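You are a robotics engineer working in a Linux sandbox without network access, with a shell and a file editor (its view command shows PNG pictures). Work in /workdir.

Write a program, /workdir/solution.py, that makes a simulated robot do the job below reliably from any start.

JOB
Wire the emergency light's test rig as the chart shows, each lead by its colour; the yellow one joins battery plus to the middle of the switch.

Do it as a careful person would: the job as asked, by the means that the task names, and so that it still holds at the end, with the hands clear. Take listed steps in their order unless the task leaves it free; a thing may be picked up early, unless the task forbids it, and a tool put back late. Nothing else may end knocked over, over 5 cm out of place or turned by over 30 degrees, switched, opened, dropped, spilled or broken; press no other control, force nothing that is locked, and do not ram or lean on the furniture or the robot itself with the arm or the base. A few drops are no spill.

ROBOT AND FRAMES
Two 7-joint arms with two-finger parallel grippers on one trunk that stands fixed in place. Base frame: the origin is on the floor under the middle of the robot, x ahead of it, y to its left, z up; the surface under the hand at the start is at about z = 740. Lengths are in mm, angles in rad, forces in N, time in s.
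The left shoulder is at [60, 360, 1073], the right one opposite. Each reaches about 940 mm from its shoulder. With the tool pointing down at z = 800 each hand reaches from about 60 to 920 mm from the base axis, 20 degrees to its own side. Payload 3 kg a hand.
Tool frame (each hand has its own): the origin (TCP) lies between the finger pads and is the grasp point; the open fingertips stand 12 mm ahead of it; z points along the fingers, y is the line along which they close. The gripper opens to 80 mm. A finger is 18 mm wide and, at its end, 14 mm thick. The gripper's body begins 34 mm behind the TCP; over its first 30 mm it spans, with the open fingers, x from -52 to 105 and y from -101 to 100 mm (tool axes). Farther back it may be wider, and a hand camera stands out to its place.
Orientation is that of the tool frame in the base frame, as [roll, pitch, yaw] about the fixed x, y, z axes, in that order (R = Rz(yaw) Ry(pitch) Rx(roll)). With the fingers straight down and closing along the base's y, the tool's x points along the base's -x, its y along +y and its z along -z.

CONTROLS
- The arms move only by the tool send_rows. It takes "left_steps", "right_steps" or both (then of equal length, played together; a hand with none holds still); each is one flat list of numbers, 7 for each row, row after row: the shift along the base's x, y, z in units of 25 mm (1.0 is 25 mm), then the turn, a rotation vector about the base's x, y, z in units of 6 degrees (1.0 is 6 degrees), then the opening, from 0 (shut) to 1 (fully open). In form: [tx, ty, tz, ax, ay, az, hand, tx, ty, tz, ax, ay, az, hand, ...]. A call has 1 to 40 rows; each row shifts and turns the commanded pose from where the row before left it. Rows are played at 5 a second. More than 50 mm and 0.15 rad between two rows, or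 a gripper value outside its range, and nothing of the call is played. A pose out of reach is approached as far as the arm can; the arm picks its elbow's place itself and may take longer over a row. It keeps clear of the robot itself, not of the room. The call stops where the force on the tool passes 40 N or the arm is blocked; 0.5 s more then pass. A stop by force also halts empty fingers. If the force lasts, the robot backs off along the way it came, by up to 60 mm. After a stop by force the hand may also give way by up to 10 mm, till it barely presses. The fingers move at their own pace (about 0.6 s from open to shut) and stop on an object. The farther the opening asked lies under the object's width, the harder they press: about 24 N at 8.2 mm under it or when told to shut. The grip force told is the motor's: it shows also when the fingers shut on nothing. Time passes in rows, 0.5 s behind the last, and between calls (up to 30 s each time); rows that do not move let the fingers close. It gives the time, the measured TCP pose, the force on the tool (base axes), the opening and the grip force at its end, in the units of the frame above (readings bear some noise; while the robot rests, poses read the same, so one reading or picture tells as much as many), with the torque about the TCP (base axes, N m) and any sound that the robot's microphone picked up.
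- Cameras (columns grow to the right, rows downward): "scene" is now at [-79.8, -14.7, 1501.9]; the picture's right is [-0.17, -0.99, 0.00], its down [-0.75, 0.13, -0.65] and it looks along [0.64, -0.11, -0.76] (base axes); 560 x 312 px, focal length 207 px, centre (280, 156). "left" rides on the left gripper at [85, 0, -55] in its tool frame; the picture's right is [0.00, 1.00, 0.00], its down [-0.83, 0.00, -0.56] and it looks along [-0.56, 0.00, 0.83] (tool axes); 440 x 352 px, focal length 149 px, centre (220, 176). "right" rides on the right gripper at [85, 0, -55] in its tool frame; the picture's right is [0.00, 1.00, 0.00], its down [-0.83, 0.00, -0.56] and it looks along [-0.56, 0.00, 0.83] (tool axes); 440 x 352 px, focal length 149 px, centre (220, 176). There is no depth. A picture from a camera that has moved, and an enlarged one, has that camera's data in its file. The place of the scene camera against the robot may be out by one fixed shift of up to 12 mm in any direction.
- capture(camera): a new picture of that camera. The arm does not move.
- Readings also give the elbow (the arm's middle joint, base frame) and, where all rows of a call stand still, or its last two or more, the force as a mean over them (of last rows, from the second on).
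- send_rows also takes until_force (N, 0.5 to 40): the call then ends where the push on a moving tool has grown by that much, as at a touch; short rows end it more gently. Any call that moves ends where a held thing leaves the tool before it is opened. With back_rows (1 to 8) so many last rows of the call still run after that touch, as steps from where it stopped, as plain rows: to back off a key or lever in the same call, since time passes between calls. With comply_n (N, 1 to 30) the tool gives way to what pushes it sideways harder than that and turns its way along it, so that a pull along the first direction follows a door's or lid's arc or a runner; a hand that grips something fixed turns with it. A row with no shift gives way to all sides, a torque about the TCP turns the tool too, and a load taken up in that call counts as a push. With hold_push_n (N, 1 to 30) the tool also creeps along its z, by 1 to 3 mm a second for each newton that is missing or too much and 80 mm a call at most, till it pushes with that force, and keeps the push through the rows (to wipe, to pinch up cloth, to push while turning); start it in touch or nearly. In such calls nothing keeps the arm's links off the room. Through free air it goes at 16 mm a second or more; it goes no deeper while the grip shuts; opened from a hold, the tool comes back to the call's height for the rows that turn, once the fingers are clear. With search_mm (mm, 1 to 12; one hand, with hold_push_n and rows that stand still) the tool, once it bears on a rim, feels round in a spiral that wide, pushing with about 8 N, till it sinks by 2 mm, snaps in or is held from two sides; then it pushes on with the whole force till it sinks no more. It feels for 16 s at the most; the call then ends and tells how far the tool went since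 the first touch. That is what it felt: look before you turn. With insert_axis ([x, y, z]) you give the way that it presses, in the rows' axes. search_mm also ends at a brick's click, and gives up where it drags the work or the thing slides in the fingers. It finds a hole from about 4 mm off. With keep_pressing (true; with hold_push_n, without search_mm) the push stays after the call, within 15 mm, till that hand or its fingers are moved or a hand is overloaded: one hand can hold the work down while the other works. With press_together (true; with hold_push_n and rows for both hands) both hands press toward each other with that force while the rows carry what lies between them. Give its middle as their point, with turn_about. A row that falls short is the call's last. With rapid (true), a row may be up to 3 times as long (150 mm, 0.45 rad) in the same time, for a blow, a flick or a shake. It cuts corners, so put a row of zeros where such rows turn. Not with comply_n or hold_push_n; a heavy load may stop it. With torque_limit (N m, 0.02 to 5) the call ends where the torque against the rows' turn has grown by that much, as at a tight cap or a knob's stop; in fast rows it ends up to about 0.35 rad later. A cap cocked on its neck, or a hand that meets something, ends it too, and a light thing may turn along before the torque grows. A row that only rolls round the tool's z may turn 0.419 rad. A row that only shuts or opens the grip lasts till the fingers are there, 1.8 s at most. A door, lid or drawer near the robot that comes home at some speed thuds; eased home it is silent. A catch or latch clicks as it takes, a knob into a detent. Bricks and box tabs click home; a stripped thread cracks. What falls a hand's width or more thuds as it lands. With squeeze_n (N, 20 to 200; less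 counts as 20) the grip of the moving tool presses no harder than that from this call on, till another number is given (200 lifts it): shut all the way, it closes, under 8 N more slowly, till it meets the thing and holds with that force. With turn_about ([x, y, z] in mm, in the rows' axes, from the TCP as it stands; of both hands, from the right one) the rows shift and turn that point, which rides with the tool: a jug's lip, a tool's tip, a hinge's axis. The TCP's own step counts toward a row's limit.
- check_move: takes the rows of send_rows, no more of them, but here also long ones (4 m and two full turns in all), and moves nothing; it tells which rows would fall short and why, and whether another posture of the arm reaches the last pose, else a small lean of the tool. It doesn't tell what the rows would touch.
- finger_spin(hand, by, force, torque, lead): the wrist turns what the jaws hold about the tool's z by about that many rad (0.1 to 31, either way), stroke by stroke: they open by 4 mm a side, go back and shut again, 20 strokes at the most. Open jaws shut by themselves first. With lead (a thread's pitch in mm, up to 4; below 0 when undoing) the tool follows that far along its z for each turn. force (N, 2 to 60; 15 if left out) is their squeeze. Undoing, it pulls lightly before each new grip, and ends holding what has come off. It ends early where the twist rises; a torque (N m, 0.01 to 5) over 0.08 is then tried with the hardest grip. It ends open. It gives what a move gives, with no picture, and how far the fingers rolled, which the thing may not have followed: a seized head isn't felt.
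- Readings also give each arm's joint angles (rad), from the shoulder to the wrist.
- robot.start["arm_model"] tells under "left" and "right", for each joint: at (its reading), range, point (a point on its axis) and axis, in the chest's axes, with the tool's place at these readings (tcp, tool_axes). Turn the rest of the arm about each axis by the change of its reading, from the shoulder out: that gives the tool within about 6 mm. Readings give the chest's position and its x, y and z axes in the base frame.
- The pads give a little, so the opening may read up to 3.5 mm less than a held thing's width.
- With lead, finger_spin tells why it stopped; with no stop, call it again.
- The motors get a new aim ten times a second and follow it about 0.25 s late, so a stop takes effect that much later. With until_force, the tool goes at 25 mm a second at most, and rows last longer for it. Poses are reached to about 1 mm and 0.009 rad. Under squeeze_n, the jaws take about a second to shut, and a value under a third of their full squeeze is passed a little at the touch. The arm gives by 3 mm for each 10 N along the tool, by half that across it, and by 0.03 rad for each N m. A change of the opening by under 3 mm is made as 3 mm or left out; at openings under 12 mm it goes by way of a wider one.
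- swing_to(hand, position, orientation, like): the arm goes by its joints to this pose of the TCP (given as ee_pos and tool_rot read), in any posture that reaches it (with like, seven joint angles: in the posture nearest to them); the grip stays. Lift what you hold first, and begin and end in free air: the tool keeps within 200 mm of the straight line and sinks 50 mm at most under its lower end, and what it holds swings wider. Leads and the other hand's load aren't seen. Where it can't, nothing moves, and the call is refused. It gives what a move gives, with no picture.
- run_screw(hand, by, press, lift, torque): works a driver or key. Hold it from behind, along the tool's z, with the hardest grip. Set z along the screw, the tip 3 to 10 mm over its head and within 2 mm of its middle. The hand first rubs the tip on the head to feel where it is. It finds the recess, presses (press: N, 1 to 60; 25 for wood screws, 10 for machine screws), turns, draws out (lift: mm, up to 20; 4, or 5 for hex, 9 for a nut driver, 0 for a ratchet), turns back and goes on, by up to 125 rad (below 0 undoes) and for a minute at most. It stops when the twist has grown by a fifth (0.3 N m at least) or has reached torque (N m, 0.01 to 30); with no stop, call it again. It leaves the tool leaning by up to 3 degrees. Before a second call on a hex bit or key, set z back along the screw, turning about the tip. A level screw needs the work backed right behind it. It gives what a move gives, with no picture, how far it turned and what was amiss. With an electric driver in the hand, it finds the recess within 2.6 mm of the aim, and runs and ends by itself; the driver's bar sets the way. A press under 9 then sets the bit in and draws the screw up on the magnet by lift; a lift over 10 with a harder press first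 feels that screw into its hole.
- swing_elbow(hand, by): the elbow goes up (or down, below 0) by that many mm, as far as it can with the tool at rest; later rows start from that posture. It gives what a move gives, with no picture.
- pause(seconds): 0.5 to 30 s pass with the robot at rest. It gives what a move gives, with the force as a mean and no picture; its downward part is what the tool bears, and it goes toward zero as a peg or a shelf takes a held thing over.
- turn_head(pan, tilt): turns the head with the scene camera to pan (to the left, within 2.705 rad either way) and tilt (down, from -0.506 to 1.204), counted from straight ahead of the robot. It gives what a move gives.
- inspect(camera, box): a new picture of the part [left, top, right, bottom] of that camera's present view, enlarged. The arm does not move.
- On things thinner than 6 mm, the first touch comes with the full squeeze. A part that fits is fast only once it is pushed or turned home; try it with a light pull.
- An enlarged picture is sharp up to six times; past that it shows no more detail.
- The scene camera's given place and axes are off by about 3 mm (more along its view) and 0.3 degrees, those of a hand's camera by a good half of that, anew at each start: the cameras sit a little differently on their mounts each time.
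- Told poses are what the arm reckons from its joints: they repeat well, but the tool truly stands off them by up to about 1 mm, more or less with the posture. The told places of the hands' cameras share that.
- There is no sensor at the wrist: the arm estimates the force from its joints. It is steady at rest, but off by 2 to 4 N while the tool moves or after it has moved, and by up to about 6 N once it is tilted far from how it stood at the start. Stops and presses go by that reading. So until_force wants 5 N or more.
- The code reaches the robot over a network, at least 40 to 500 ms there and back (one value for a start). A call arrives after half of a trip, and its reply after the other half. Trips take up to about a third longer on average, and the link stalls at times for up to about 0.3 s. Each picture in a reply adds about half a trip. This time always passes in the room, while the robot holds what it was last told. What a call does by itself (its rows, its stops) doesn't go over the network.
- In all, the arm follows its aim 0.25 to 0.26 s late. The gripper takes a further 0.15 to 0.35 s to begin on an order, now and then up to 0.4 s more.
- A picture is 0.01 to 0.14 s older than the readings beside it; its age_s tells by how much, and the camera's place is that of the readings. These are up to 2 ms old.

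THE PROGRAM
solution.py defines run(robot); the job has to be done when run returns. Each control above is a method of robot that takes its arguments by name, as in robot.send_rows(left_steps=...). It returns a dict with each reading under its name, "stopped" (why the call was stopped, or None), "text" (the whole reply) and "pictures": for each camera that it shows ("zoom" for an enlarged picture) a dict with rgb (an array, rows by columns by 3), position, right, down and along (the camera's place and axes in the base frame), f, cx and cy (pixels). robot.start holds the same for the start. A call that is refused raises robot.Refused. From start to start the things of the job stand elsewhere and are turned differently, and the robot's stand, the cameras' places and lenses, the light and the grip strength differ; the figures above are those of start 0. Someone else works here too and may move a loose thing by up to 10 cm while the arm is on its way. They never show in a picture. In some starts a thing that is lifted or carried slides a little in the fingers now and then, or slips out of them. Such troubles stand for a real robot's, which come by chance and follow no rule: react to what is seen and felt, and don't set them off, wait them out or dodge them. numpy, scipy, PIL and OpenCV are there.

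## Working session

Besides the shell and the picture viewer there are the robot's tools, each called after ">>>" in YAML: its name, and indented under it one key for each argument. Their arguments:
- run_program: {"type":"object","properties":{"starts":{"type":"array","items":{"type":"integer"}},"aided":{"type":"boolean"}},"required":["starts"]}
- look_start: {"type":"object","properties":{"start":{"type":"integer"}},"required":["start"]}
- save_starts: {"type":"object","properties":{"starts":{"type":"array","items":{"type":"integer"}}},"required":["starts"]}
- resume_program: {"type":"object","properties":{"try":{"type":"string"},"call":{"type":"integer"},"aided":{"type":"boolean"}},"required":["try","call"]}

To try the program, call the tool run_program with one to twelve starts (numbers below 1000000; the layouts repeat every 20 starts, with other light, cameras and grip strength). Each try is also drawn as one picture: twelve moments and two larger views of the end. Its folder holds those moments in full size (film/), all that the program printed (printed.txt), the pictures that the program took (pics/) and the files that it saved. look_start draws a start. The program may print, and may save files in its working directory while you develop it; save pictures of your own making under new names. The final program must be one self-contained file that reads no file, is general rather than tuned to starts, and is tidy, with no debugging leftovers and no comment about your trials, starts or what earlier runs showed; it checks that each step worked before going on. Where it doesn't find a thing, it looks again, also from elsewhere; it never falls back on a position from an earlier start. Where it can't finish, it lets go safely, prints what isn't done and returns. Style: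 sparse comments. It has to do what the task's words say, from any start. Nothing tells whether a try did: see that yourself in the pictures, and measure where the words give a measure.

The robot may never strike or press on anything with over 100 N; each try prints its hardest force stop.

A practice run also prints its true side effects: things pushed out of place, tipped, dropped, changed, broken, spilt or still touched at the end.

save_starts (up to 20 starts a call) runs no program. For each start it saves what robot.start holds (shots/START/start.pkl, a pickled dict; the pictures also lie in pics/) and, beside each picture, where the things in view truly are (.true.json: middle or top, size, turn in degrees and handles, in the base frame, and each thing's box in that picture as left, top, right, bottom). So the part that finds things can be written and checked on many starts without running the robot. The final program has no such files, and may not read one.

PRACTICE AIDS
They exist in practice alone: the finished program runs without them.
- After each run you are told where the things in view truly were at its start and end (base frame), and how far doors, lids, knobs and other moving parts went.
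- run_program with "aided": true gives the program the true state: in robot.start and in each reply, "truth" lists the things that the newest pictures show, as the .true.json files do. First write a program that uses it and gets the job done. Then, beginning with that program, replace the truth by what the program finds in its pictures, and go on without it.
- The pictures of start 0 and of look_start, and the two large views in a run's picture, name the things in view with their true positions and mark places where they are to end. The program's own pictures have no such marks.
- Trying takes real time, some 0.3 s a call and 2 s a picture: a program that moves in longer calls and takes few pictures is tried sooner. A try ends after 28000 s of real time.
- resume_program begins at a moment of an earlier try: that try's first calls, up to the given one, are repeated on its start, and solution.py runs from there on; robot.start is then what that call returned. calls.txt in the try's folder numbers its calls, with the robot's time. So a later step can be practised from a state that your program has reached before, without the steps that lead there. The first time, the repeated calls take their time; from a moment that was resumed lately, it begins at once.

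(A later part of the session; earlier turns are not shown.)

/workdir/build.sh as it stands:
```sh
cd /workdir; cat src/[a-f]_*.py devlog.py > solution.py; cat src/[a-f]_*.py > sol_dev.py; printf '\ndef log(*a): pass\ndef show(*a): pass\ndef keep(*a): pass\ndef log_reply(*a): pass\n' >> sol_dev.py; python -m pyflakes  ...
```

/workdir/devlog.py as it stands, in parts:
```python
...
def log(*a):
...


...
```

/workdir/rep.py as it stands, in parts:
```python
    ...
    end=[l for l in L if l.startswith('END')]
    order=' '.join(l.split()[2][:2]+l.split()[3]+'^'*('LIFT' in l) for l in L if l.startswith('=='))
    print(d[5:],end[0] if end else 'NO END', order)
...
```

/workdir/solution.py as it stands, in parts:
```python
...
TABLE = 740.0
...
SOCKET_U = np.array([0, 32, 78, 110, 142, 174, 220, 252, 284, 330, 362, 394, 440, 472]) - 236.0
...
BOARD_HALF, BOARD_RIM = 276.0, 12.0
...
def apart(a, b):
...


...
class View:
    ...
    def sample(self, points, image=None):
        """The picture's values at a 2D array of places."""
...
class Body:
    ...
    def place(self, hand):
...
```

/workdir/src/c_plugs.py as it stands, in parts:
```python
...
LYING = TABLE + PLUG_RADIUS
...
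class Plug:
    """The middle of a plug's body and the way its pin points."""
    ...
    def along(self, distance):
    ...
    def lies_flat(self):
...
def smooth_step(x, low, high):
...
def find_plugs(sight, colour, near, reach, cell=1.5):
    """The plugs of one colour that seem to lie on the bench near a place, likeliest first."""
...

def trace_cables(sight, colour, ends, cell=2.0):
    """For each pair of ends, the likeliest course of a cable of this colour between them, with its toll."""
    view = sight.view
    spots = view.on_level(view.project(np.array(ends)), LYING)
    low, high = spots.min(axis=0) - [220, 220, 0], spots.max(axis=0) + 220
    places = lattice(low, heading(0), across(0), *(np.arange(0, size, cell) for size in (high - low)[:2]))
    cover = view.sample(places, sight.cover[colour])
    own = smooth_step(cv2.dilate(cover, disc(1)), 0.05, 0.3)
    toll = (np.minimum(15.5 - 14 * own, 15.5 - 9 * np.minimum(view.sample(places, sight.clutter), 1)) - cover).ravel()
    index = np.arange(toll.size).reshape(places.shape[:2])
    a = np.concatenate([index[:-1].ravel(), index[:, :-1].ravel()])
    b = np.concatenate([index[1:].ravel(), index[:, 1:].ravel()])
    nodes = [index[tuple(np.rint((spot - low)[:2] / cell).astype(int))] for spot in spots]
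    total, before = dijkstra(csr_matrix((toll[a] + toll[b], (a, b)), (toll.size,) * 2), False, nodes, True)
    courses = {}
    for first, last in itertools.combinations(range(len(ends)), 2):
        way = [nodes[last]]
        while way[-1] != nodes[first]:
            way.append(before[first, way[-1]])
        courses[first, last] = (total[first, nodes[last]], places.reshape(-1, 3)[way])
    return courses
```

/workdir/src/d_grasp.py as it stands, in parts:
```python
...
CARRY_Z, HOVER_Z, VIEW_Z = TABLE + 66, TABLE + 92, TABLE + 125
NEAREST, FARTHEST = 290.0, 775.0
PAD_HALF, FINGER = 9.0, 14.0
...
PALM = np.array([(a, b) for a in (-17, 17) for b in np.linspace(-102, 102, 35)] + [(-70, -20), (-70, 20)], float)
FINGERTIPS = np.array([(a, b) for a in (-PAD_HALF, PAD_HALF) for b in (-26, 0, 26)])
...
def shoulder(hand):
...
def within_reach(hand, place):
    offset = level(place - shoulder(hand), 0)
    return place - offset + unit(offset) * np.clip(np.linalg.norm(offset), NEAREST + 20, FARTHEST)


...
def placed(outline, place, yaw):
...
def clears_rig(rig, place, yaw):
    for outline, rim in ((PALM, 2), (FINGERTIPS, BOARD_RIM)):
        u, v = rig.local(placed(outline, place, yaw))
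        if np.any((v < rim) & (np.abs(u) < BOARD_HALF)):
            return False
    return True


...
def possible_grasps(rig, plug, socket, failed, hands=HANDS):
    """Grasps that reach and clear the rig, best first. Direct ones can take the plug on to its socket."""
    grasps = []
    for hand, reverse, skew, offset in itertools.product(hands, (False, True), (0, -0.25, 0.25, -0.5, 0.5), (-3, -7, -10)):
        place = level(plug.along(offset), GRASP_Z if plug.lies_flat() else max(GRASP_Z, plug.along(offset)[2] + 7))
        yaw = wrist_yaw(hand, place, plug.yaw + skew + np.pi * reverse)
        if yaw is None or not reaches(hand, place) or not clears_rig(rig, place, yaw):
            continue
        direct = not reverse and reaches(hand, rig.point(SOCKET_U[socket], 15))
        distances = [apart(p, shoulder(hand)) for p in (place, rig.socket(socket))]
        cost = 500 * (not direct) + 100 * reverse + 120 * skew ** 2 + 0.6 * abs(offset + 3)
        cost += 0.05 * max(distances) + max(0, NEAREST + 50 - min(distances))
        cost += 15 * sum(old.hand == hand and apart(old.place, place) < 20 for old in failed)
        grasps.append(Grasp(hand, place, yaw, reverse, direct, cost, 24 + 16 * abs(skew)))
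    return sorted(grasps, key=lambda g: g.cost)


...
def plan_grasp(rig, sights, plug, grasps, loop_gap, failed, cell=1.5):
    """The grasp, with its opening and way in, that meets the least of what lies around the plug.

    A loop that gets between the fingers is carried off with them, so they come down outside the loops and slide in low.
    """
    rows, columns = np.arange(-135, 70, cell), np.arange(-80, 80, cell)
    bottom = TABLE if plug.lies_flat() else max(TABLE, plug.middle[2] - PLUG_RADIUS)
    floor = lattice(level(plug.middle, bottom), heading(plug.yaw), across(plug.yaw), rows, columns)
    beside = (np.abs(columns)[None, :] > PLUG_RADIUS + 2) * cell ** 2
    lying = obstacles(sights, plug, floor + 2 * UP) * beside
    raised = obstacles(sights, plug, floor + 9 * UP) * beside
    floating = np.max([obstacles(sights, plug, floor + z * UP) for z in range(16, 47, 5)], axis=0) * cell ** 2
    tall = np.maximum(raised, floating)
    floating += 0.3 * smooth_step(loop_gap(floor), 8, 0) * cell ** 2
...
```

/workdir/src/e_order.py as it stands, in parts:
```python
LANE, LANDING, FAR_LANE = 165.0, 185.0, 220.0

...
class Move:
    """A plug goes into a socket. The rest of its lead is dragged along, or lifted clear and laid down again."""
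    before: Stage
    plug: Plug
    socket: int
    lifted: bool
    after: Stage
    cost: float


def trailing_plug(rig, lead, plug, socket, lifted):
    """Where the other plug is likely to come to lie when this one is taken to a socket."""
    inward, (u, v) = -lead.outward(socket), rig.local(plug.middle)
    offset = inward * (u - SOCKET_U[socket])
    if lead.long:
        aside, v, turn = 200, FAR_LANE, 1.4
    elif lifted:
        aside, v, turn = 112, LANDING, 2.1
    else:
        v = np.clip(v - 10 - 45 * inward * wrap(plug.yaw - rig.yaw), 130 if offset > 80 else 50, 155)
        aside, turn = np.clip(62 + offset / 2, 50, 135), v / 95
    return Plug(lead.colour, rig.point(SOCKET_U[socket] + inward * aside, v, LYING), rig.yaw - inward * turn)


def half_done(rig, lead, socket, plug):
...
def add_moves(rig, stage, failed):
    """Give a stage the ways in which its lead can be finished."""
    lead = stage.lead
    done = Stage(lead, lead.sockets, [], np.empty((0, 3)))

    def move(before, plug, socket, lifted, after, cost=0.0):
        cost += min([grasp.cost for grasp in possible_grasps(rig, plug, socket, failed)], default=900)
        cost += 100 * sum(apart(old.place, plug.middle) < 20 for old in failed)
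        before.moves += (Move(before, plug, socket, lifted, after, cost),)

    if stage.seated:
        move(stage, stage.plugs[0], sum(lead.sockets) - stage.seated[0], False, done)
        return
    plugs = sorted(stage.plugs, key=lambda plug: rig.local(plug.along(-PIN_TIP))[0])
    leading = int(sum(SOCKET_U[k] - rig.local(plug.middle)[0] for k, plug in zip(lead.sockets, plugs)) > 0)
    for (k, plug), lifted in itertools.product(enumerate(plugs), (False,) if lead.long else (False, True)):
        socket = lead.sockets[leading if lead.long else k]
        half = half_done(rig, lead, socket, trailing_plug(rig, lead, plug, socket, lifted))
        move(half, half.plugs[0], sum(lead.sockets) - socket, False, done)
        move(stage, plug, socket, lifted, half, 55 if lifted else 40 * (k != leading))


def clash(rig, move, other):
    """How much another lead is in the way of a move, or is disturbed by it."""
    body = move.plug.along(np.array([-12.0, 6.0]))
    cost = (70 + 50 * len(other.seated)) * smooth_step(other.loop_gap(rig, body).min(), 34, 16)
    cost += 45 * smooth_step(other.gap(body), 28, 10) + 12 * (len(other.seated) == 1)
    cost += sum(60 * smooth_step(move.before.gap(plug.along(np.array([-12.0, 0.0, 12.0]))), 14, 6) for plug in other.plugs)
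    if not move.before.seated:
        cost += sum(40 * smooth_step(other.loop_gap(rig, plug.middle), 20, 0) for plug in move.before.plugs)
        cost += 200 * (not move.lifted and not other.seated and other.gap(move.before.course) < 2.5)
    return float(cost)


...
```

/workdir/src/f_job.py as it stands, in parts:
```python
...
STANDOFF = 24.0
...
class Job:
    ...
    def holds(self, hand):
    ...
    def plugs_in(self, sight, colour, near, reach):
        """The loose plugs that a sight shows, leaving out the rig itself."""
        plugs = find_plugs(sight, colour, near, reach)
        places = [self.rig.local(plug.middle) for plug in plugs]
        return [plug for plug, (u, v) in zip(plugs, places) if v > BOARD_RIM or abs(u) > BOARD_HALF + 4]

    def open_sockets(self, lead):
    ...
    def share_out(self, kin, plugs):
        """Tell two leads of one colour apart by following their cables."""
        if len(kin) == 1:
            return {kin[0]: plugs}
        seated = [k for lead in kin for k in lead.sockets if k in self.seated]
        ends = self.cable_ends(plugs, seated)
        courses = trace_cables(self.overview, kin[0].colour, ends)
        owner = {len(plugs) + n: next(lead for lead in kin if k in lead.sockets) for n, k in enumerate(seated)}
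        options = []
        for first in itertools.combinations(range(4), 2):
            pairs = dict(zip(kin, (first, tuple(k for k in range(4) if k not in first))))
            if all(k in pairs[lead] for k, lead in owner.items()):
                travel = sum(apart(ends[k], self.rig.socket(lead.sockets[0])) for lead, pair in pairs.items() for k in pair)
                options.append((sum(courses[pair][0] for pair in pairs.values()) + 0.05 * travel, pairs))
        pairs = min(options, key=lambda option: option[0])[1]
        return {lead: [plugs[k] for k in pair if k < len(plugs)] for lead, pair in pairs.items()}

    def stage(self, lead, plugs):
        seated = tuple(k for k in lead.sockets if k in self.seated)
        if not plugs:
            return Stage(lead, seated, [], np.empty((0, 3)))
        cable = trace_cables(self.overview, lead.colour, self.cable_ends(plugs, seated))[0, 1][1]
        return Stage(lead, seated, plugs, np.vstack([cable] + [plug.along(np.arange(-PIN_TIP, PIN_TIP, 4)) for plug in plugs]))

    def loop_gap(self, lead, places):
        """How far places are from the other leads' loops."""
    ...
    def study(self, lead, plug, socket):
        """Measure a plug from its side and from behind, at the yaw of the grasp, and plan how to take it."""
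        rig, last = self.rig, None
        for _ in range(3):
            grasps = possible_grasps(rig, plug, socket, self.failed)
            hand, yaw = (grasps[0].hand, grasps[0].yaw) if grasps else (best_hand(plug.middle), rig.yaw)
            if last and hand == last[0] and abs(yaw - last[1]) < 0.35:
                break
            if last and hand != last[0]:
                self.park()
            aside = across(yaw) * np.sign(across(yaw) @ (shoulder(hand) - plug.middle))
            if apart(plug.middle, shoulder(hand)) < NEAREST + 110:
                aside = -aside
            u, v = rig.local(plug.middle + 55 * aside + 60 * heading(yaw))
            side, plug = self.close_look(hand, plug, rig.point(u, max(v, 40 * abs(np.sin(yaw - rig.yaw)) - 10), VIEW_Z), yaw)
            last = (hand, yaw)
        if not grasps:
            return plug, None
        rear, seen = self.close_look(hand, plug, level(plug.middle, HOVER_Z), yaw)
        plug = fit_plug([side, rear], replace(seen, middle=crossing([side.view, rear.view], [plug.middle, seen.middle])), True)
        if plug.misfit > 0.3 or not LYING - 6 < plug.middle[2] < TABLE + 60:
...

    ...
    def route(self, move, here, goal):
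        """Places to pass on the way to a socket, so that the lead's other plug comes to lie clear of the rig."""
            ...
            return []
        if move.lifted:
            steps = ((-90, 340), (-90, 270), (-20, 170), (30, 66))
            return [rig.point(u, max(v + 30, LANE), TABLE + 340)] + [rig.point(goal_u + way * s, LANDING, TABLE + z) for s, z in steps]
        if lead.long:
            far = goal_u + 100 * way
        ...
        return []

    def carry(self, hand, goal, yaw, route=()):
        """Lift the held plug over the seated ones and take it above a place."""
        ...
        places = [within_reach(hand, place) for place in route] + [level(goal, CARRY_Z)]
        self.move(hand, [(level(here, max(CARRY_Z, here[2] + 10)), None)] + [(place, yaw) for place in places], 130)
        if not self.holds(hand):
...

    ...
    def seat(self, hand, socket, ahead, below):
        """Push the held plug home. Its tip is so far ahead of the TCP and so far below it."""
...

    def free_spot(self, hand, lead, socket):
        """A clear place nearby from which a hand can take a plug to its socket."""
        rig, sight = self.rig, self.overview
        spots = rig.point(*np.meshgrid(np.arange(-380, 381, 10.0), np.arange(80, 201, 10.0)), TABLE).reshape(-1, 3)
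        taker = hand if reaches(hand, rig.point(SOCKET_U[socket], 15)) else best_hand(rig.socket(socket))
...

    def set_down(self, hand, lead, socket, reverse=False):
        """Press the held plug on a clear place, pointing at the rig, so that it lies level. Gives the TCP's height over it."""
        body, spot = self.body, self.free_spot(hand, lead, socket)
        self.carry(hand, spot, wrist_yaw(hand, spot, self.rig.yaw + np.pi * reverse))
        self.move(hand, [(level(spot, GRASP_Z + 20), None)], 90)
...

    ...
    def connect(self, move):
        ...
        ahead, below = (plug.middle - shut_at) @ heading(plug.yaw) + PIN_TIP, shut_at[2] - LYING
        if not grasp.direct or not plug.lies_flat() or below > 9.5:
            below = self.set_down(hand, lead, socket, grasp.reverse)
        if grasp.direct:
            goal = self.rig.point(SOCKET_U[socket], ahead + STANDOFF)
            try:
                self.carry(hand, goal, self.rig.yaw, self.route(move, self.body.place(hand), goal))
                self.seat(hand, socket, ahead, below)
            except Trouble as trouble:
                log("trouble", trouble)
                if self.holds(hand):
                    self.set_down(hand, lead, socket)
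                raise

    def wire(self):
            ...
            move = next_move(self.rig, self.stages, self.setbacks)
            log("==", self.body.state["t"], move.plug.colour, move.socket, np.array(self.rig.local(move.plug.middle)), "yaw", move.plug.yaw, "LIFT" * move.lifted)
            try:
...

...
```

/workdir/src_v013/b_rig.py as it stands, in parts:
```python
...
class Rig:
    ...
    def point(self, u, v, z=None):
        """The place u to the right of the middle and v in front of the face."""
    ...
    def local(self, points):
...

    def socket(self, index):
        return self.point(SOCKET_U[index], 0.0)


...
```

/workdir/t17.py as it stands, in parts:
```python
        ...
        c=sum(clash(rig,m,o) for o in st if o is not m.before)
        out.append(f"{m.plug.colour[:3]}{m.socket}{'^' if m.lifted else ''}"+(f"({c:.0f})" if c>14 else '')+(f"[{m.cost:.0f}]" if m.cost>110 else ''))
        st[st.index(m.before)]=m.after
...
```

View /workdir/pics/m.png

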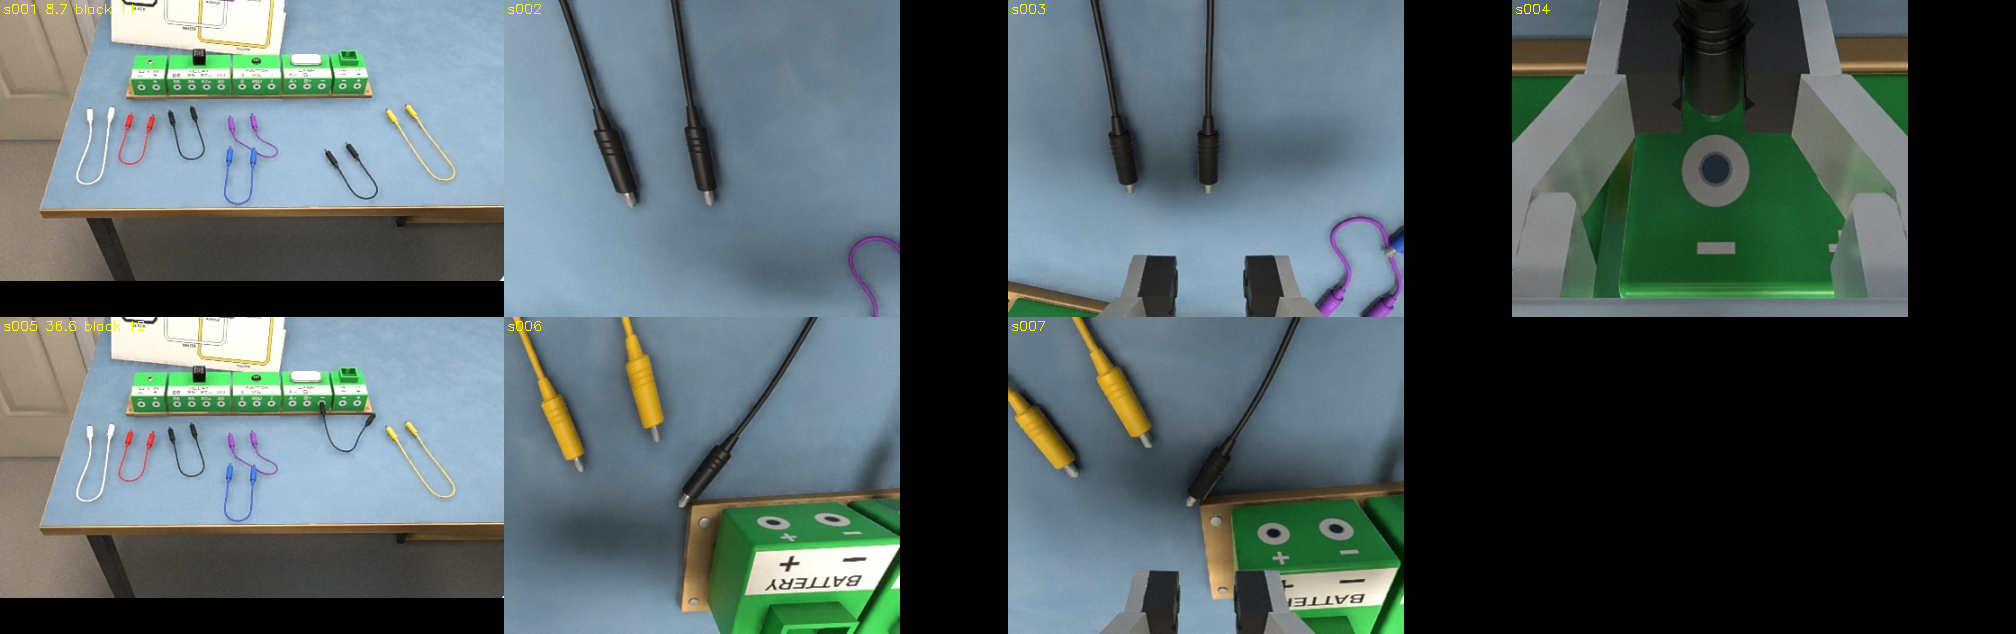

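```bash
cd /workdir; python - <<'EOF'
def edit(p,*pairs):
    s=open(p).read()
    for a,b in pairs:
        assert s.count(a)==1,(p,a,s.count(a))
        s=s.replace(a,b)
    open(p,'w').write(s)
edit('src/c_plugs.py',
 ("def trace_cables(sight, colour, ends, cell=2.0):","def trace_cables(sight, rig, colour, ends, cell=2.0):"),
 ("""    toll = (np.minimum(15.5 - 14 * own, 15.5 - 9 * np.minimum(view.sample(places, sight.clutter), 1)) - cover).ravel()
""","""    other = np.minimum(view.sample(places, sight.clutter), 1)
    toll = (15.5 - np.maximum(14 * own, 9 * other) - cover + 30 * rig.covers(places, BOARD_RIM + 4)).ravel()
"""))
edit('src/b_rig.py',("""    def socket(self, index):""","""    def covers(self, points, rim=BOARD_RIM):
        u, v = self.local(points)
        return (v < rim) & (np.abs(u) < BOARD_HALF)

    def socket(self, index):"""))
edit('src/d_grasp.py',
 ("""    for outline, rim in ((PALM, 2), (FINGERTIPS, BOARD_RIM)):
        u, v = rig.local(placed(outline, place, yaw))
        if np.any((v < rim) & (np.abs(u) < BOARD_HALF)):
            return False
    return True
""","""    return not (rig.covers(placed(PALM, place, yaw), 2).any() or rig.covers(placed(FINGERTIPS, place, yaw)).any())
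"""),
 ("NEAREST, FARTHEST = 290.0, 775.0","NEAREST, FARTHEST = 275.0, 775.0"),
 ("NEAREST + 20, FARTHEST)","NEAREST + 30, FARTHEST)"),
 ("max(0, NEAREST + 50 - min(distances))","max(0, NEAREST + 55 - min(distances))"),
 ("np.arange(-135, 70, cell), np.arange(-80, 80, cell)","np.arange(-135, 70, cell), np.arange(-81, 82, cell)"))
edit('src/e_order.py',
 ("LANE, LANDING, FAR_LANE = 165.0, 185.0, 220.0","LANE, FAR_LANE = 165.0, 220.0"),
 ('''    """A plug goes into a socket. The rest of its lead is dragged along, or lifted clear and laid down again."""''',
  '''    """A plug goes to its socket while its lead is dragged or lifted, or it is only put aside."""'''),
 ("    lifted: bool\n    after","    way: str\n    after"),
 ("def trailing_plug(rig, lead, plug, socket, lifted):","def trailing_plug(rig, lead, plug, socket, way):"),
 ("""    elif lifted:
        aside, v, turn = 112, LANDING, 2.1
""","""    elif way == "lifted":
        aside, v, turn = 110, LANE + 15, 1.8
"""),
 ("def move(before, plug, socket, lifted, after, cost=0.0):","def move(before, plug, socket, way, after, cost=0.0):"),
 ("(Move(before, plug, socket, lifted, after, cost),)","(Move(before, plug, socket, way, after, cost),)"),
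 ("""    if stage.seated:
        move(stage, stage.plugs[0], sum(lead.sockets) - stage.seated[0], False, done)
        return
""","""    def finish(half):
        move(half, half.plugs[0], sum(lead.sockets) - half.seated[0], "dragged", done)
        return half

    if stage.seated:
        plug, last = stage.plugs[0], finish(stage).moves[0].socket
        aside = Plug(lead.colour, rig.point(rig.local(plug.middle)[0], LANE + 10, LYING), rig.yaw)
        move(stage, plug, last, "aside", finish(half_done(rig, lead, stage.seated[0], aside)), 60)
        return
"""),
 ("""    for (k, plug), lifted in itertools.product(enumerate(plugs), (False,) if lead.long else (False, True)):""",
  """    for (k, plug), way in itertools.product(enumerate(plugs), ("dragged",) if lead.long else ("dragged", "lifted")):"""),
 ("""        half = half_done(rig, lead, socket, trailing_plug(rig, lead, plug, socket, lifted))
        move(half, half.plugs[0], sum(lead.sockets) - socket, False, done)
        move(stage, plug, socket, lifted, half, 55 if lifted else 40 * (k != leading))
""","""        half = finish(half_done(rig, lead, socket, trailing_plug(rig, lead, plug, socket, way)))
        move(stage, plug, socket, way, half, 65 if way == "lifted" else 40 * (k != leading))
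"""),
 ("""    body = move.plug.along(np.array([-12.0, 6.0]))
    cost = (70 + 50 * len(other.seated)) * smooth_step(other.loop_gap(rig, body).min(), 34, 16)
""","""    body, cover = move.plug.along(np.array([-12.0, 6.0])), 70 * len(other.seated) ** 2
    cost = (40 + cover) * smooth_step(other.loop_gap(rig, body).min(), 34, 14)
"""),
 ("sum(40 * smooth_step(other.loop_gap(rig, plug.middle), 20, 0) for","sum(0.7 * cover * smooth_step(other.loop_gap(rig, plug.middle), 22, 4) for"),
 ("(not move.lifted and not","(move.way != \"lifted\" and not"))
edit('src/f_job.py',
 ("""        plugs = find_plugs(sight, colour, near, reach)
        places = [self.rig.local(plug.middle) for plug in plugs]
        return [plug for plug, (u, v) in zip(plugs, places) if v > BOARD_RIM or abs(u) > BOARD_HALF + 4]
""","""        return [plug for plug in find_plugs(sight, colour, near, reach) if not self.rig.covers(plug.middle)]
"""),
 ("trace_cables(self.overview, kin[0].colour, ends)","trace_cables(self.overview, self.rig, kin[0].colour, ends)"),
 ("trace_cables(self.overview, lead.colour,","trace_cables(self.overview, self.rig, lead.colour,"),
 ("if apart(plug.middle, shoulder(hand)) < NEAREST + 110:","if apart(plug.middle, shoulder(hand)) < NEAREST + 125:"),
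 ("""        if move.lifted:
            steps = ((-90, 340), (-90, 270), (-20, 170), (30, 66))
            return [rig.point(u, max(v + 30, LANE), TABLE + 340)] + [rig.point(goal_u + way * s, LANDING, TABLE + z) for s, z in steps]
""","""        if move.way == "lifted":
            steps = ((-100, 340), (-100, 260), (-30, 170), (50, 100), (125, 66), (40, 66))
            return [rig.point(u, max(v + 30, LANE), TABLE + 340)] + [rig.point(goal_u + way * s, LANE, TABLE + z) for s, z in steps]
"""),
 ("[(place, yaw) for place in places], 130)","[(place, yaw) for place in places], 95)"),
 ("def free_spot(self, hand, lead, socket):","def free_spot(self, hand, lead, socket, nearest):"),
 ("np.arange(80, 201, 10.0)","np.arange(nearest, 206, 10.0)"),
 ("def set_down(self, hand, lead, socket, reverse=False):","def set_down(self, hand, lead, socket, reverse=False, nearest=85):"),
 ("self.free_spot(hand, lead, socket)\n","self.free_spot(hand, lead, socket, nearest)\n"),
 ("""        if not grasp.direct or not plug.lies_flat() or below > 9.5:
            below = self.set_down(hand, lead, socket, grasp.reverse)
        if grasp.direct:
            goal = self.rig.point(SOCKET_U[socket], ahead + STANDOFF)
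            try:
                self.carry(hand, goal, self.rig.yaw, self.route(move, self.body.place(hand), goal))
                self.seat(hand, socket, ahead, below)
            except Trouble as trouble:
                log("trouble", trouble)
                if self.holds(hand):
                    self.set_down(hand, lead, socket)
                raise
""","""        if move.way == "aside" or not grasp.direct:
            self.set_down(hand, lead, socket, grasp.reverse, LANE)
            return
        if not plug.lies_flat() or below > 9.5:
            below = self.set_down(hand, lead, socket)
        goal = self.rig.point(SOCKET_U[socket], ahead + STANDOFF)
        try:
            self.carry(hand, goal, self.rig.yaw, self.route(move, self.body.place(hand), goal))
            self.seat(hand, socket, ahead, below)
        except Trouble as trouble:
            log("trouble", trouble)
            if self.holds(hand):
                self.set_down(hand, lead, socket)
            raise
"""),
 ('"LIFT" * move.lifted)','{"lifted": "LIFT", "aside": "ASIDE"}.get(move.way, ""))'))
EOF
sed -i "s/'^'\*('LIFT' in l)/'^'*('LIFT' in l)+'>'*('ASIDE' in l)/" rep.py; sed -i "s/'^' if m.lifted else ''/dict(lifted='^',aside='>').get(m.way,'')/" t17.py
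sh build.sh; python t17.py | cut -d'|' -f1
cat > exp4.py <<'EOF'


_plain_run = run


def run(robot):
    """Resume in the middle of a job: find out what is seated, then do a few steps."""
    class Wrapped:
        def __getattr__(self, name):
            return getattr(robot, name)
    wrapped = Wrapped()
    pictures = {c: robot.capture(camera=c)["pictures"][c] for c in ("scene", "left", "right")}
    wrapped.start = dict(robot.pause(seconds=0.5), pictures=pictures)
    plain_find, plain_connect, count = Job.find_rig, Job.connect, [0]

    def find_rig(self):
        plain_find(self)
        self.seated = set(SEATED)

    def connect(self, move):
        count[0] += 1
        if count[0] > STEPS:
            raise robot.Refused("enough")
        plain_connect(self, move)
    Job.find_rig, Job.connect = find_rig, connect
    _plain_run(wrapped)


EOF
cat > mkexp.sh <<'EOF'
cd /workdir; cat src/[a-f]_*.py devlog.py exp4.py > solution.py; echo "SEATED, STEPS = $1, $2" >> solution.py
EOF
sh mkexp.sh "[11]" 3
```

```text
1 red2 red1 bla3^ bla0 blu5 blu6 pur8 pur10 bla11 bla12 
2 red2 red1 pur8 pur10 bla0^ bla3 blu6 blu5 bla11 bla12 
3 bla11 bla12 bla0(43) bla3 blu5 blu6 red2 red1 pur10 pur8 
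4 red2 red1 blu5 blu6 bla0 bla3 pur8 pur10 bla11 bla12(17) 
5 red2 red1 bla0(53) bla3 blu5 blu6 pur8 pur10 bla11 bla12 
6 bla3^ red2 red1 bla0 blu5 blu6 pur10 pur8 bla11 bla12 
7 red2 red1(23) bla3^ bla0 blu5^ blu6 bla12^ pur8 pur10 bla11 
8 pur10 pur8 bla0 bla3 red1^(45)[111] red2 blu5 blu6 bla11 bla12 
9 bla0 red1^(70) bla3 red2 blu5 blu6 pur8 pur10 bla12 bla11 
10 red2 red1 bla0 bla3 blu6^(60) blu5 pur8 pur10 bla11 bla12 
11 red2 red1 bla0(21) bla3 blu5 blu6 pur10^(60) pur8 bla11 bla12 
12 bla0^(45) red1 red2 bla3 blu5 blu6 bla12 bla11 pur10 pur8 
13 red2 red1 bla0 bla3 blu5^ blu6(45) pur10 pur8 bla11 bla12 
14 blu5^ pur10(47) pur8 blu6 red2 bla3^(42) red1 bla0 bla11 bla12 
15 red2 red1 bla0^(37) bla3 blu5 blu6 bla12 bla11 pur10 pur8 
16 bla3 bla0 red1^ red2 blu5 blu6 pur10 pur8 bla11 bla12 
17 bla0 bla3 red1^ red2 pur8 pur10 blu5 blu6 bla11 bla12 
18 blu5 blu6 pur8 pur10 red1^ bla0 bla3 red2 bla11 bla12 
19 red1 red2(45) bla0(45) bla3 blu5 blu6 pur8 pur10 bla11 bla12 
20 blu5 blu6 red1^ bla0 bla3 red2 pur8 pur10 bla11 bla12 
```

>>> resume_program:
  try: "015_start54"
  call: 26

```text
start 54: the program ran to its end; ended at 142 s after 67 calls; force stops 0; side effects: none; picture: runs/016_start54/film.png
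truly, at the start (base frame, mm): white patch lead middle [529.0, 286.0, 742.0]; white plug middle [633.0, 315.0, 746.0], turned -77.0 degrees; white plug middle [636.0, 270.0, 746.0], turned -89.0 degrees; red patch lead middle [543.0, 211.0, 743.0]; red plug middle [616.0, 228.0, 746.0], turned -93.0 degrees; red plug middle [610.0, 181.0, 746.0], turned -96.0 degrees; black patch lead middle [557.0, 95.0, 743.0]; black plug middle [624.0, 138.0, 746.0], turned -75.0 degrees; black plug middle [637.0, 92.0, 746.0], turned -75.0 degrees; blue patch lead middle [447.0, -4.0, 743.0]; blue plug middle [520.0, 13.0, 746.0], turned -95.0 degrees; blue plug middle [515.0, -35.0, 746.0], turned -95.0 degrees; purple patch lead middle [549.0, -44.0, 743.0]; purple plug middle [605.0, 10.0, 746.0], turned -82.0 degrees; purple plug middle [611.0, -37.0, 746.0], turned -82.0 degrees; black patch lead middle [456.0, -239.0, 743.0]
truly, at the end (base frame, mm): white patch lead middle [529.0, 286.0, 742.0]; white plug middle [633.0, 315.0, 746.0], turned -77.0 degrees; white plug middle [636.0, 270.0, 746.0], turned -89.0 degrees; red patch lead middle [588.0, 142.0, 755.0]; red plug middle [620.0, 217.0, 746.0], turned -44.0 degrees; red plug middle [673.0, 128.0, 776.0], turned -90.0 degrees; black patch lead middle [555.0, 88.0, 752.0]; black plug middle [455.0, 150.0, 746.0], turned 44.0 degrees; black plug middle [673.0, 96.0, 776.0], turned -90.0 degrees; blue patch lead middle [447.0, -4.0, 743.0]; blue plug middle [520.0, 13.0, 746.0], turned -95.0 degrees; blue plug middle [515.0, -35.0, 746.0], turned -95.0 degrees; purple patch lead middle [549.0, -44.0, 743.0]; purple plug middle [605.0, 10.0, 746.0], turned -82.0 degrees; purple plug middle [611.0, -37.0, 746.0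], turned -82.0 degrees; black patch lead middle [606.0, -227.0, 754.0]
Stopped: enough
Not done: the red lead is not plugged into 12 V +.
Not done: the black lead is not plugged into 12 V -.
Not done: the blue lead is not plugged into relay 30.
Not done: the blue lead is not plugged into switch II.
Not done: the purple lead is not plugged into switch I.
Not done: the purple lead is not plugged into lamp B+.
Not done: the black lead is not plugged into battery -.
Not done: the white lead is not plugged into relay 87a.
Not done: the white lead is not plugged into lamp A+.
Not done: the yellow lead is not plugged into switch MID.
Not done: the yellow lead is not plugged into battery +.
```

```bash
cd /workdir && ls && wc -l src/*.py && cat build.sh && python rep.py 016
```

```text
build.sh
dev.py
devlog.py
exp.py
exp2.py
exp3.py
exp4.py
lib0.py
mkexp.sh
mont.py
multi.py
ov.py
pics
rep.py
runs
seq.py
shots
sol_dev.py
solution.py
solution_v011.py
src
src_v011
src_v013
start0
t1.py
t10.py
t11.py
t12.py
t13.py
t14.py
t15.py
t16.py
t17.py
t2.py
t3.py
t4.py
t5.py
t6.py
t7.py
t8.py
t9.py
  249 src/a_base.py
   96 src/b_rig.py
  185 src/c_plugs.py
  133 src/d_grasp.py
  113 src/e_order.py
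  423 src/f_job.py
 1199 total
cd /workdir; cat src/[a-f]_*.py devlog.py > solution.py; cat src/[a-f]_*.py > sol_dev.py; printf '\ndef log(*a): pass\ndef show(*a): pass\ndef keep(*a): pass\ndef log_reply(*a): pass\n' >> sol_dev.py; python -m pyflakes solution.py 2>/dev/null; python -c "import sol_dev"
016_start54 END 3 [0, 0, 0, 0, 1, 0, 0] bl12 re2 bl3^ re1
     45.9 black 12 | TROUBLE the fingers did not get hold of a plug alone
     65.6 red 2 | grasp left [608.98 180.64 754.2 ] -0.11 cost 41.94 op 24.0 entry -36
     97.8 black 3 | plug [-121.49   50.1 ] 742.79 yaw 0.26 pitch -0.01 misfit 0.04
     97.8 black 3 | set down [-80.  85.] 9.1 [-5.7  3.6 16. ]
```

```bash
cd /workdir && cat src/a_base.py src/b_rig.py
```

```text
"""Wire the emergency light's test rig. Lengths are in mm, angles in rad."""
import itertools
from dataclasses import dataclass, replace
from functools import cache

import cv2
import numpy as np
from scipy import ndimage
from scipy.optimize import least_squares
from scipy.sparse import csr_matrix
from scipy.sparse.csgraph import dijkstra
from scipy.spatial.transform import Rotation

TABLE = 740.0
UP = np.array([0.0, 0.0, 1.0])
HANDS = ("left", "right")
SIDE = {"left": 1, "right": -1}

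# The rig: sockets from left to right, measured from the middle of its face.
SOCKET_U = np.array([0, 32, 78, 110, 142, 174, 220, 252, 284, 330, 362, 394, 440, 472]) - 236.0
SOCKET_Z = TABLE + 36
BOARD_HALF, BOARD_RIM = 276.0, 12.0
SOCKETS = ("12 V -", "12 V +", "relay 86", "relay 85", "relay 87a", "relay 30", "switch II", "switch MID", "switch I",
           "lamp A+", "lamp B+", "lamp -", "battery -", "battery +")


@dataclass(frozen=True)
class Lead:
    colour: str
    sockets: tuple
    long: bool = False

    def outward(self, socket):
        """The way along the face from the lead's other socket to this one."""
        return 1 if socket == max(self.sockets) else -1


CHART = (Lead("red", (1, 2)), Lead("black", (0, 3)), Lead("blue", (5, 6)), Lead("purple", (8, 10)), Lead("black", (11, 12)),
         Lead("white", (4, 9), long=True), Lead("yellow", (7, 13), long=True))


class Trouble(Exception):
    """A step did not work."""


def unit(v):
    return v / np.linalg.norm(v, axis=-1, keepdims=True)


def wrap(angle):
    return (angle + np.pi) % (2 * np.pi) - np.pi


def heading(yaw, pitch=0.0):
    return np.array([np.cos(yaw) * np.cos(pitch), np.sin(yaw) * np.cos(pitch), np.sin(pitch)])


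def across(yaw):
    return heading(yaw + np.pi / 2)


def level(place, z):
    return place * np.array([1.0, 1.0, 0.0]) + z * UP


def apart(a, b):
    return np.linalg.norm((np.asarray(a) - b)[..., :2], axis=-1)


def disc(radius):
    return cv2.getStructuringElement(cv2.MORPH_ELLIPSE, (2 * int(radius) + 1,) * 2)


def fingers_down(yaw):
    """Tool orientation whose camera looks toward this yaw."""
    return np.column_stack([-heading(yaw), across(yaw), -UP])


class View:
    """A picture with its camera."""

    def __init__(self, picture, shift=0.0):
        self.rgb = np.ascontiguousarray(picture["rgb"])
        self.eye = np.array(picture["position"], float) + shift
        self.axes = np.array([picture[k] for k in ("right", "down", "along")], float)
        self.f = float(picture["f"])
        self.centre = np.array([picture["cx"], picture["cy"]], float) - 0.5
        self.size = np.array(self.rgb.shape[1::-1])

    def project(self, points):
        local = (np.asarray(points) - self.eye) @ self.axes.T
        return self.centre + self.f * local[..., :2] / np.maximum(local[..., 2:], 1e-3)

    def ray(self, pixels):
        flat = (np.asarray(pixels, float) - self.centre) / self.f
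        return flat @ self.axes[:2] + self.axes[2]

    def on_level(self, pixels, z):
        rays = self.ray(pixels)
        return self.eye + rays * ((z - self.eye[2]) / np.minimum(rays[..., 2:], -1e-3))

    def sees(self, points, margin=0):
        pixels = self.project(points)
        return np.all((pixels >= margin) & (pixels <= self.size - 1 - margin), axis=-1)

    def sample(self, points, image=None):
        """The picture's values at a 2D array of places."""
        pixels = self.project(points).astype(np.float32)
        image = self.rgb if image is None else image
        return cv2.remap(image, pixels[..., 0], pixels[..., 1], cv2.INTER_LINEAR)


def crossing(views, places):
    """The point nearest to the rays from these views through these places."""
    rays = [unit(place - view.eye) for view, place in zip(views, places)]
    flats = [np.eye(3) - np.outer(ray, ray) for ray in rays]
    return np.linalg.solve(sum(flats), sum(flat @ view.eye for flat, view in zip(flats, views)))


def lattice(origin, down, right, rows, columns):
    return origin + np.asarray(rows)[:, None, None] * down + np.asarray(columns)[None, :, None] * right


def peaks(score, spacing, least):
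    """Rows and columns of the local maxima, best first, to a fraction of a cell."""
    found = np.argwhere((score == ndimage.maximum_filter(score, spacing)) & (score > least))
    found = found[np.all((found > 0) & (found < np.array(score.shape) - 1), axis=1)]
    result = []
    for r, c in sorted(found, key=lambda rc: -score[tuple(rc)]):
        result.append((r + vertex(*score[r - 1:r + 2, c]), c + vertex(*score[r, c - 1:c + 2])))
    return np.array(result).reshape(-1, 2)


def vertex(before, top, after):
    return 0.5 * (before - after) / min(before - 2 * top + after, -1e-9)


class Body:
    """The robot's arms and cameras."""

    def __init__(self, robot):
        self.robot = robot
        self.state = robot.start
        self.heard = ""
        self.opening = {hand: 80.0 for hand in HANDS}
        self.lens = {name: View(p) for name, p in robot.start["pictures"].items()}
        self.shift = {name: np.zeros(3) for name in self.lens}
        self.mount = {}
        for hand in HANDS:
            turn = self.turn(hand)
            self.mount[hand] = ((self.lens[hand].eye - self.place(hand)) @ turn, self.lens[hand].axes @ turn)

    def ask(self, control, **arguments):
        reply = getattr(self.robot, control)(**arguments)
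        self.heard += str(reply.get("heard") or "")
        log_reply(control, reply)
        return reply

    def place(self, hand):
        return np.array(self.state[hand + "_ee_pos"], float)

    def turn(self, hand):
        return Rotation.from_euler("xyz", self.state[hand + "_tool_rot"]).as_matrix()

    def yaw(self, hand):
        """The tool's yaw, counted within the range of this wrist."""
        forward, middle = -self.turn(hand)[:, 0], -0.6 * SIDE[hand]
        return middle + wrap(np.arctan2(forward[1], forward[0]) - middle)

    def width(self, hand):
        return self.state[hand + "_opening"]

    def force(self, hand):
        return np.array(self.state[hand + "_force"], float)

    def rows(self, hand, path, speed):
        """Rows through the (place, yaw) points of a path, fingers down, at about this speed in mm/s."""
        place, yaw, rows = self.place(hand), self.yaw(hand), []
        lean = Rotation.from_matrix(fingers_down(yaw) @ self.turn(hand).T).as_rotvec()
        for goal, goal_yaw in path:
            spin = np.zeros(3) if goal_yaw is None else lean + (goal_yaw - yaw) * UP
            count = int(np.ceil(max(np.linalg.norm(goal - place) / (speed / 5), np.linalg.norm(spin) / 0.14, 1)))
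            rows += [[*(goal - place) / count / 25, *np.degrees(spin) / count / 6, self.opening[hand] / 80]] * count
            place = goal
            if goal_yaw is not None:
                yaw, lean = goal_yaw, np.zeros(3)
        return rows

    def play(self, rows, **options):
        count = max(len(r) for r in rows.values())
        rows = {hand: r + [[0] * 6 + r[-1][6:]] * (count - len(r)) for hand, r in rows.items()}
        for first in range(0, count, 40):
            steps = {hand + "_steps": np.ravel(r[first:first + 40]).astype(float).tolist() for hand, r in rows.items()}
            self.state = self.ask("send_rows", **steps, **options)
            if self.state["stopped"]:
                break
        return self.state

    def follow(self, hand, path, speed=200.0, **options):
        return self.play({hand: self.rows(hand, path, speed)}, **options)

    def go(self, hand, place, yaw=None, speed=200.0, **options):
        return self.follow(hand, [(place, yaw)], speed, **options)

    def grip(self, hand, opening):
        self.opening[hand] = opening
        return self.play({hand: [[0] * 6 + [opening / 80]]})

    def look(self, camera, at=None, zoom=1.0):
        """A picture, enlarged about the place `at` if one is given."""
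        lens, shift = self.lens[camera], self.shift[camera]
        if camera in HANDS:
            turn = self.turn(camera)
            lens.eye = self.place(camera) + turn @ self.mount[camera][0]
            lens.axes = self.mount[camera][1] @ turn.T
            shift = turn @ shift
        if at is None:
            return View(self.ask("capture", camera=camera)["pictures"][camera], shift)
        size = lens.size / zoom
        corner = np.clip(lens.project(at) - size / 2, 0, lens.size - size)
        box = [float(v) for v in (*corner, *(corner + size))]
        return View(self.ask("inspect", camera=camera, box=box)["pictures"]["zoom"], shift)

    def take_posture(self, hand, joints):
        try:
            self.state = self.ask("swing_to", hand=hand, position=list(self.state[hand + "_ee_pos"]),
                                  orientation=list(self.state[hand + "_tool_rot"]), like=list(joints))
        except self.robot.Refused:
            pass

    def turn_head(self, pan, tilt):
        self.state = self.ask("turn_head", pan=pan, tilt=tilt)
        self.lens["scene"] = View(self.ask("capture", camera="scene")["pictures"]["scene"])

    def centre_camera(self, hand):
        """Find the hand camera's sideways offset from the mirror symmetry of the fingers."""
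        self.shift[hand] = np.zeros(3)
        self.shift[hand][1] = -mirror_line(self.look(hand, self.place(hand), 3.5), self.place(hand))


def mirror_line(view, middle, cell=0.2):
    patch = view.sample(lattice(middle, view.axes[1], view.axes[0], np.arange(-12, 12, cell), np.arange(-38, 38.01, cell)))
    edges = cv2.Sobel(cv2.GaussianBlur(np.log(patch.astype(np.float32).mean(axis=2) + 8), (0, 0), 2), -1, 1, 0)
    margin = int(10 / cell)
    score = cv2.matchTemplate(edges, -edges[:, margin:-margin][:, ::-1].copy(), cv2.TM_CCORR_NORMED)[0]
    best = 1 + np.argmax(score[1:-1])
    return (best + vertex(*score[best - 1:best + 2]) - margin) * cell / 2


@dataclass
class Rig:
    """The middle of the row of sockets, and the yaw in which plugs go in."""
    middle: np.ndarray
    yaw: float

    def point(self, u, v, z=None):
        """The place u to the right of the middle and v in front of the face."""
        u, v = np.broadcast_arrays(u, v)
        place = self.middle - u[..., None] * across(self.yaw) - v[..., None] * heading(self.yaw)
        if z is not None:
            place[..., 2] = z
        return place

    def local(self, points):
        offset = np.asarray(points) - self.middle
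        return -offset @ across(self.yaw), -offset @ heading(self.yaw)

    def covers(self, points, rim=BOARD_RIM):
        u, v = self.local(points)
        return (v < rim) & (np.abs(u) < BOARD_HALF)

    def socket(self, index):
        return self.point(SOCKET_U[index], 0.0)


def greenness(rgb):
    rgb = rgb.astype(np.float32)
    return (rgb[..., 1] - np.maximum(rgb[..., 0], rgb[..., 2])) / (rgb[..., 1] + 20)


def rough_rig(view):
    """The rig's pose to a few cm, from its green blocks."""
    grid = lattice(np.array([0, 0, SOCKET_Z + 12]), heading(0), across(0),
                   np.arange(250, 1150, 4.0), np.arange(-750, 750, 4.0))
    green = greenness(view.sample(grid)) > 0.3
    labels, count = ndimage.label(ndimage.binary_dilation(green, iterations=6))
    if count:
        areas = ndimage.sum(green, labels, range(1, count + 1))
        points = grid[green & (labels == 1 + np.argmax(areas))][:, :2]
        long_way = np.linalg.eigh(np.cov(points.T))[1][:, 1] if len(points) > 300 else None
        if long_way is not None:
            yaw = np.arctan(-long_way[0] / long_way[1])
            left = np.percentile(points @ across(yaw)[:2], [1, 99])
            front = np.percentile(points @ heading(yaw)[:2], 2) + 28
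            if abs(np.ptp(left) - 505) < 70:
                return Rig(front * heading(yaw) + left.mean() * across(yaw) + SOCKET_Z * UP, yaw)
    return None


def find_rings(view, rig, u_range, half_height, cell=0.5):
    """Pixels of the sockets' rings on the rig's face."""
    radius = np.hypot(*np.mgrid[-11:11.01:cell, -11:11.01:cell])
    template = cv2.GaussianBlur(((radius > 3.5) & (radius < 8)).astype(np.float32), (0, 0), 0.6 / cell)
    right = -across(rig.yaw)
    rows, columns = np.arange(-half_height - 11, half_height + 11, cell), np.arange(u_range[0] - 11, u_range[1] + 11, cell)
    red = view.sample(lattice(rig.middle, UP, right, rows, columns))[..., 0].astype(np.float32)
    score = cv2.matchTemplate(red, template, cv2.TM_CCOEFF_NORMED)
    found = peaks(score, int(12 / cell), 0.62) * cell
    places = rig.middle + (found[:, :1] - half_height) * UP + (found[:, 1:] + u_range[0]) * right
    return view.project(places[view.sees(places, 8)])


def fit_rig(views, guess, slack):
    """The rig's pose from its sockets' rings, or None."""
    rings = [(view, pixel) for view in views for pixel in find_rings(view, guess, (-236 - slack, 236 + slack), slack)]
    if len(rings) < 5:
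        return None
    spots = np.array([view.on_level(pixel, SOCKET_Z) for view, pixel in rings])
    best = (0, None, None)
    for a, b in itertools.permutations(spots, 2):
        gap = a - b
        yaw = np.arctan2(-gap[0], gap[1])
        if np.linalg.norm(gap) < 90 or abs(wrap(yaw - guess.yaw)) > 0.2:
            continue
        u, v = Rig(a, yaw).local(spots)
        for own in SOCKET_U[np.abs(SOCKET_U - guess.local(a)[0]) < slack]:
            miss = np.hypot((u + own)[:, None] - SOCKET_U, v[:, None])
            merit = np.sum(np.maximum(0, 1 - (miss.min(1) / 6) ** 2))
            if merit > best[0]:
                best = (merit, Rig(a + own * across(yaw), yaw), miss)
    merit, rig, miss = best
    if merit < 4.5:
        return None
    matches = [(*ring, row.argmin()) for ring, row in zip(rings, miss) if row.min() < 6]

    def errors(x):
        trial = Rig(x[:3], x[3])
        seen = [(view.project(trial.socket(k)) - pixel) * np.linalg.norm(view.eye - trial.socket(k)) / view.f
                for view, pixel, k in matches]
        return np.append(np.ravel(seen), 0.1 * (x[2] - SOCKET_Z))

    x = least_squares(errors, [*rig.middle, rig.yaw], loss="soft_l1", f_scale=0.3).x
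    return Rig(x[:3], x[3])
```

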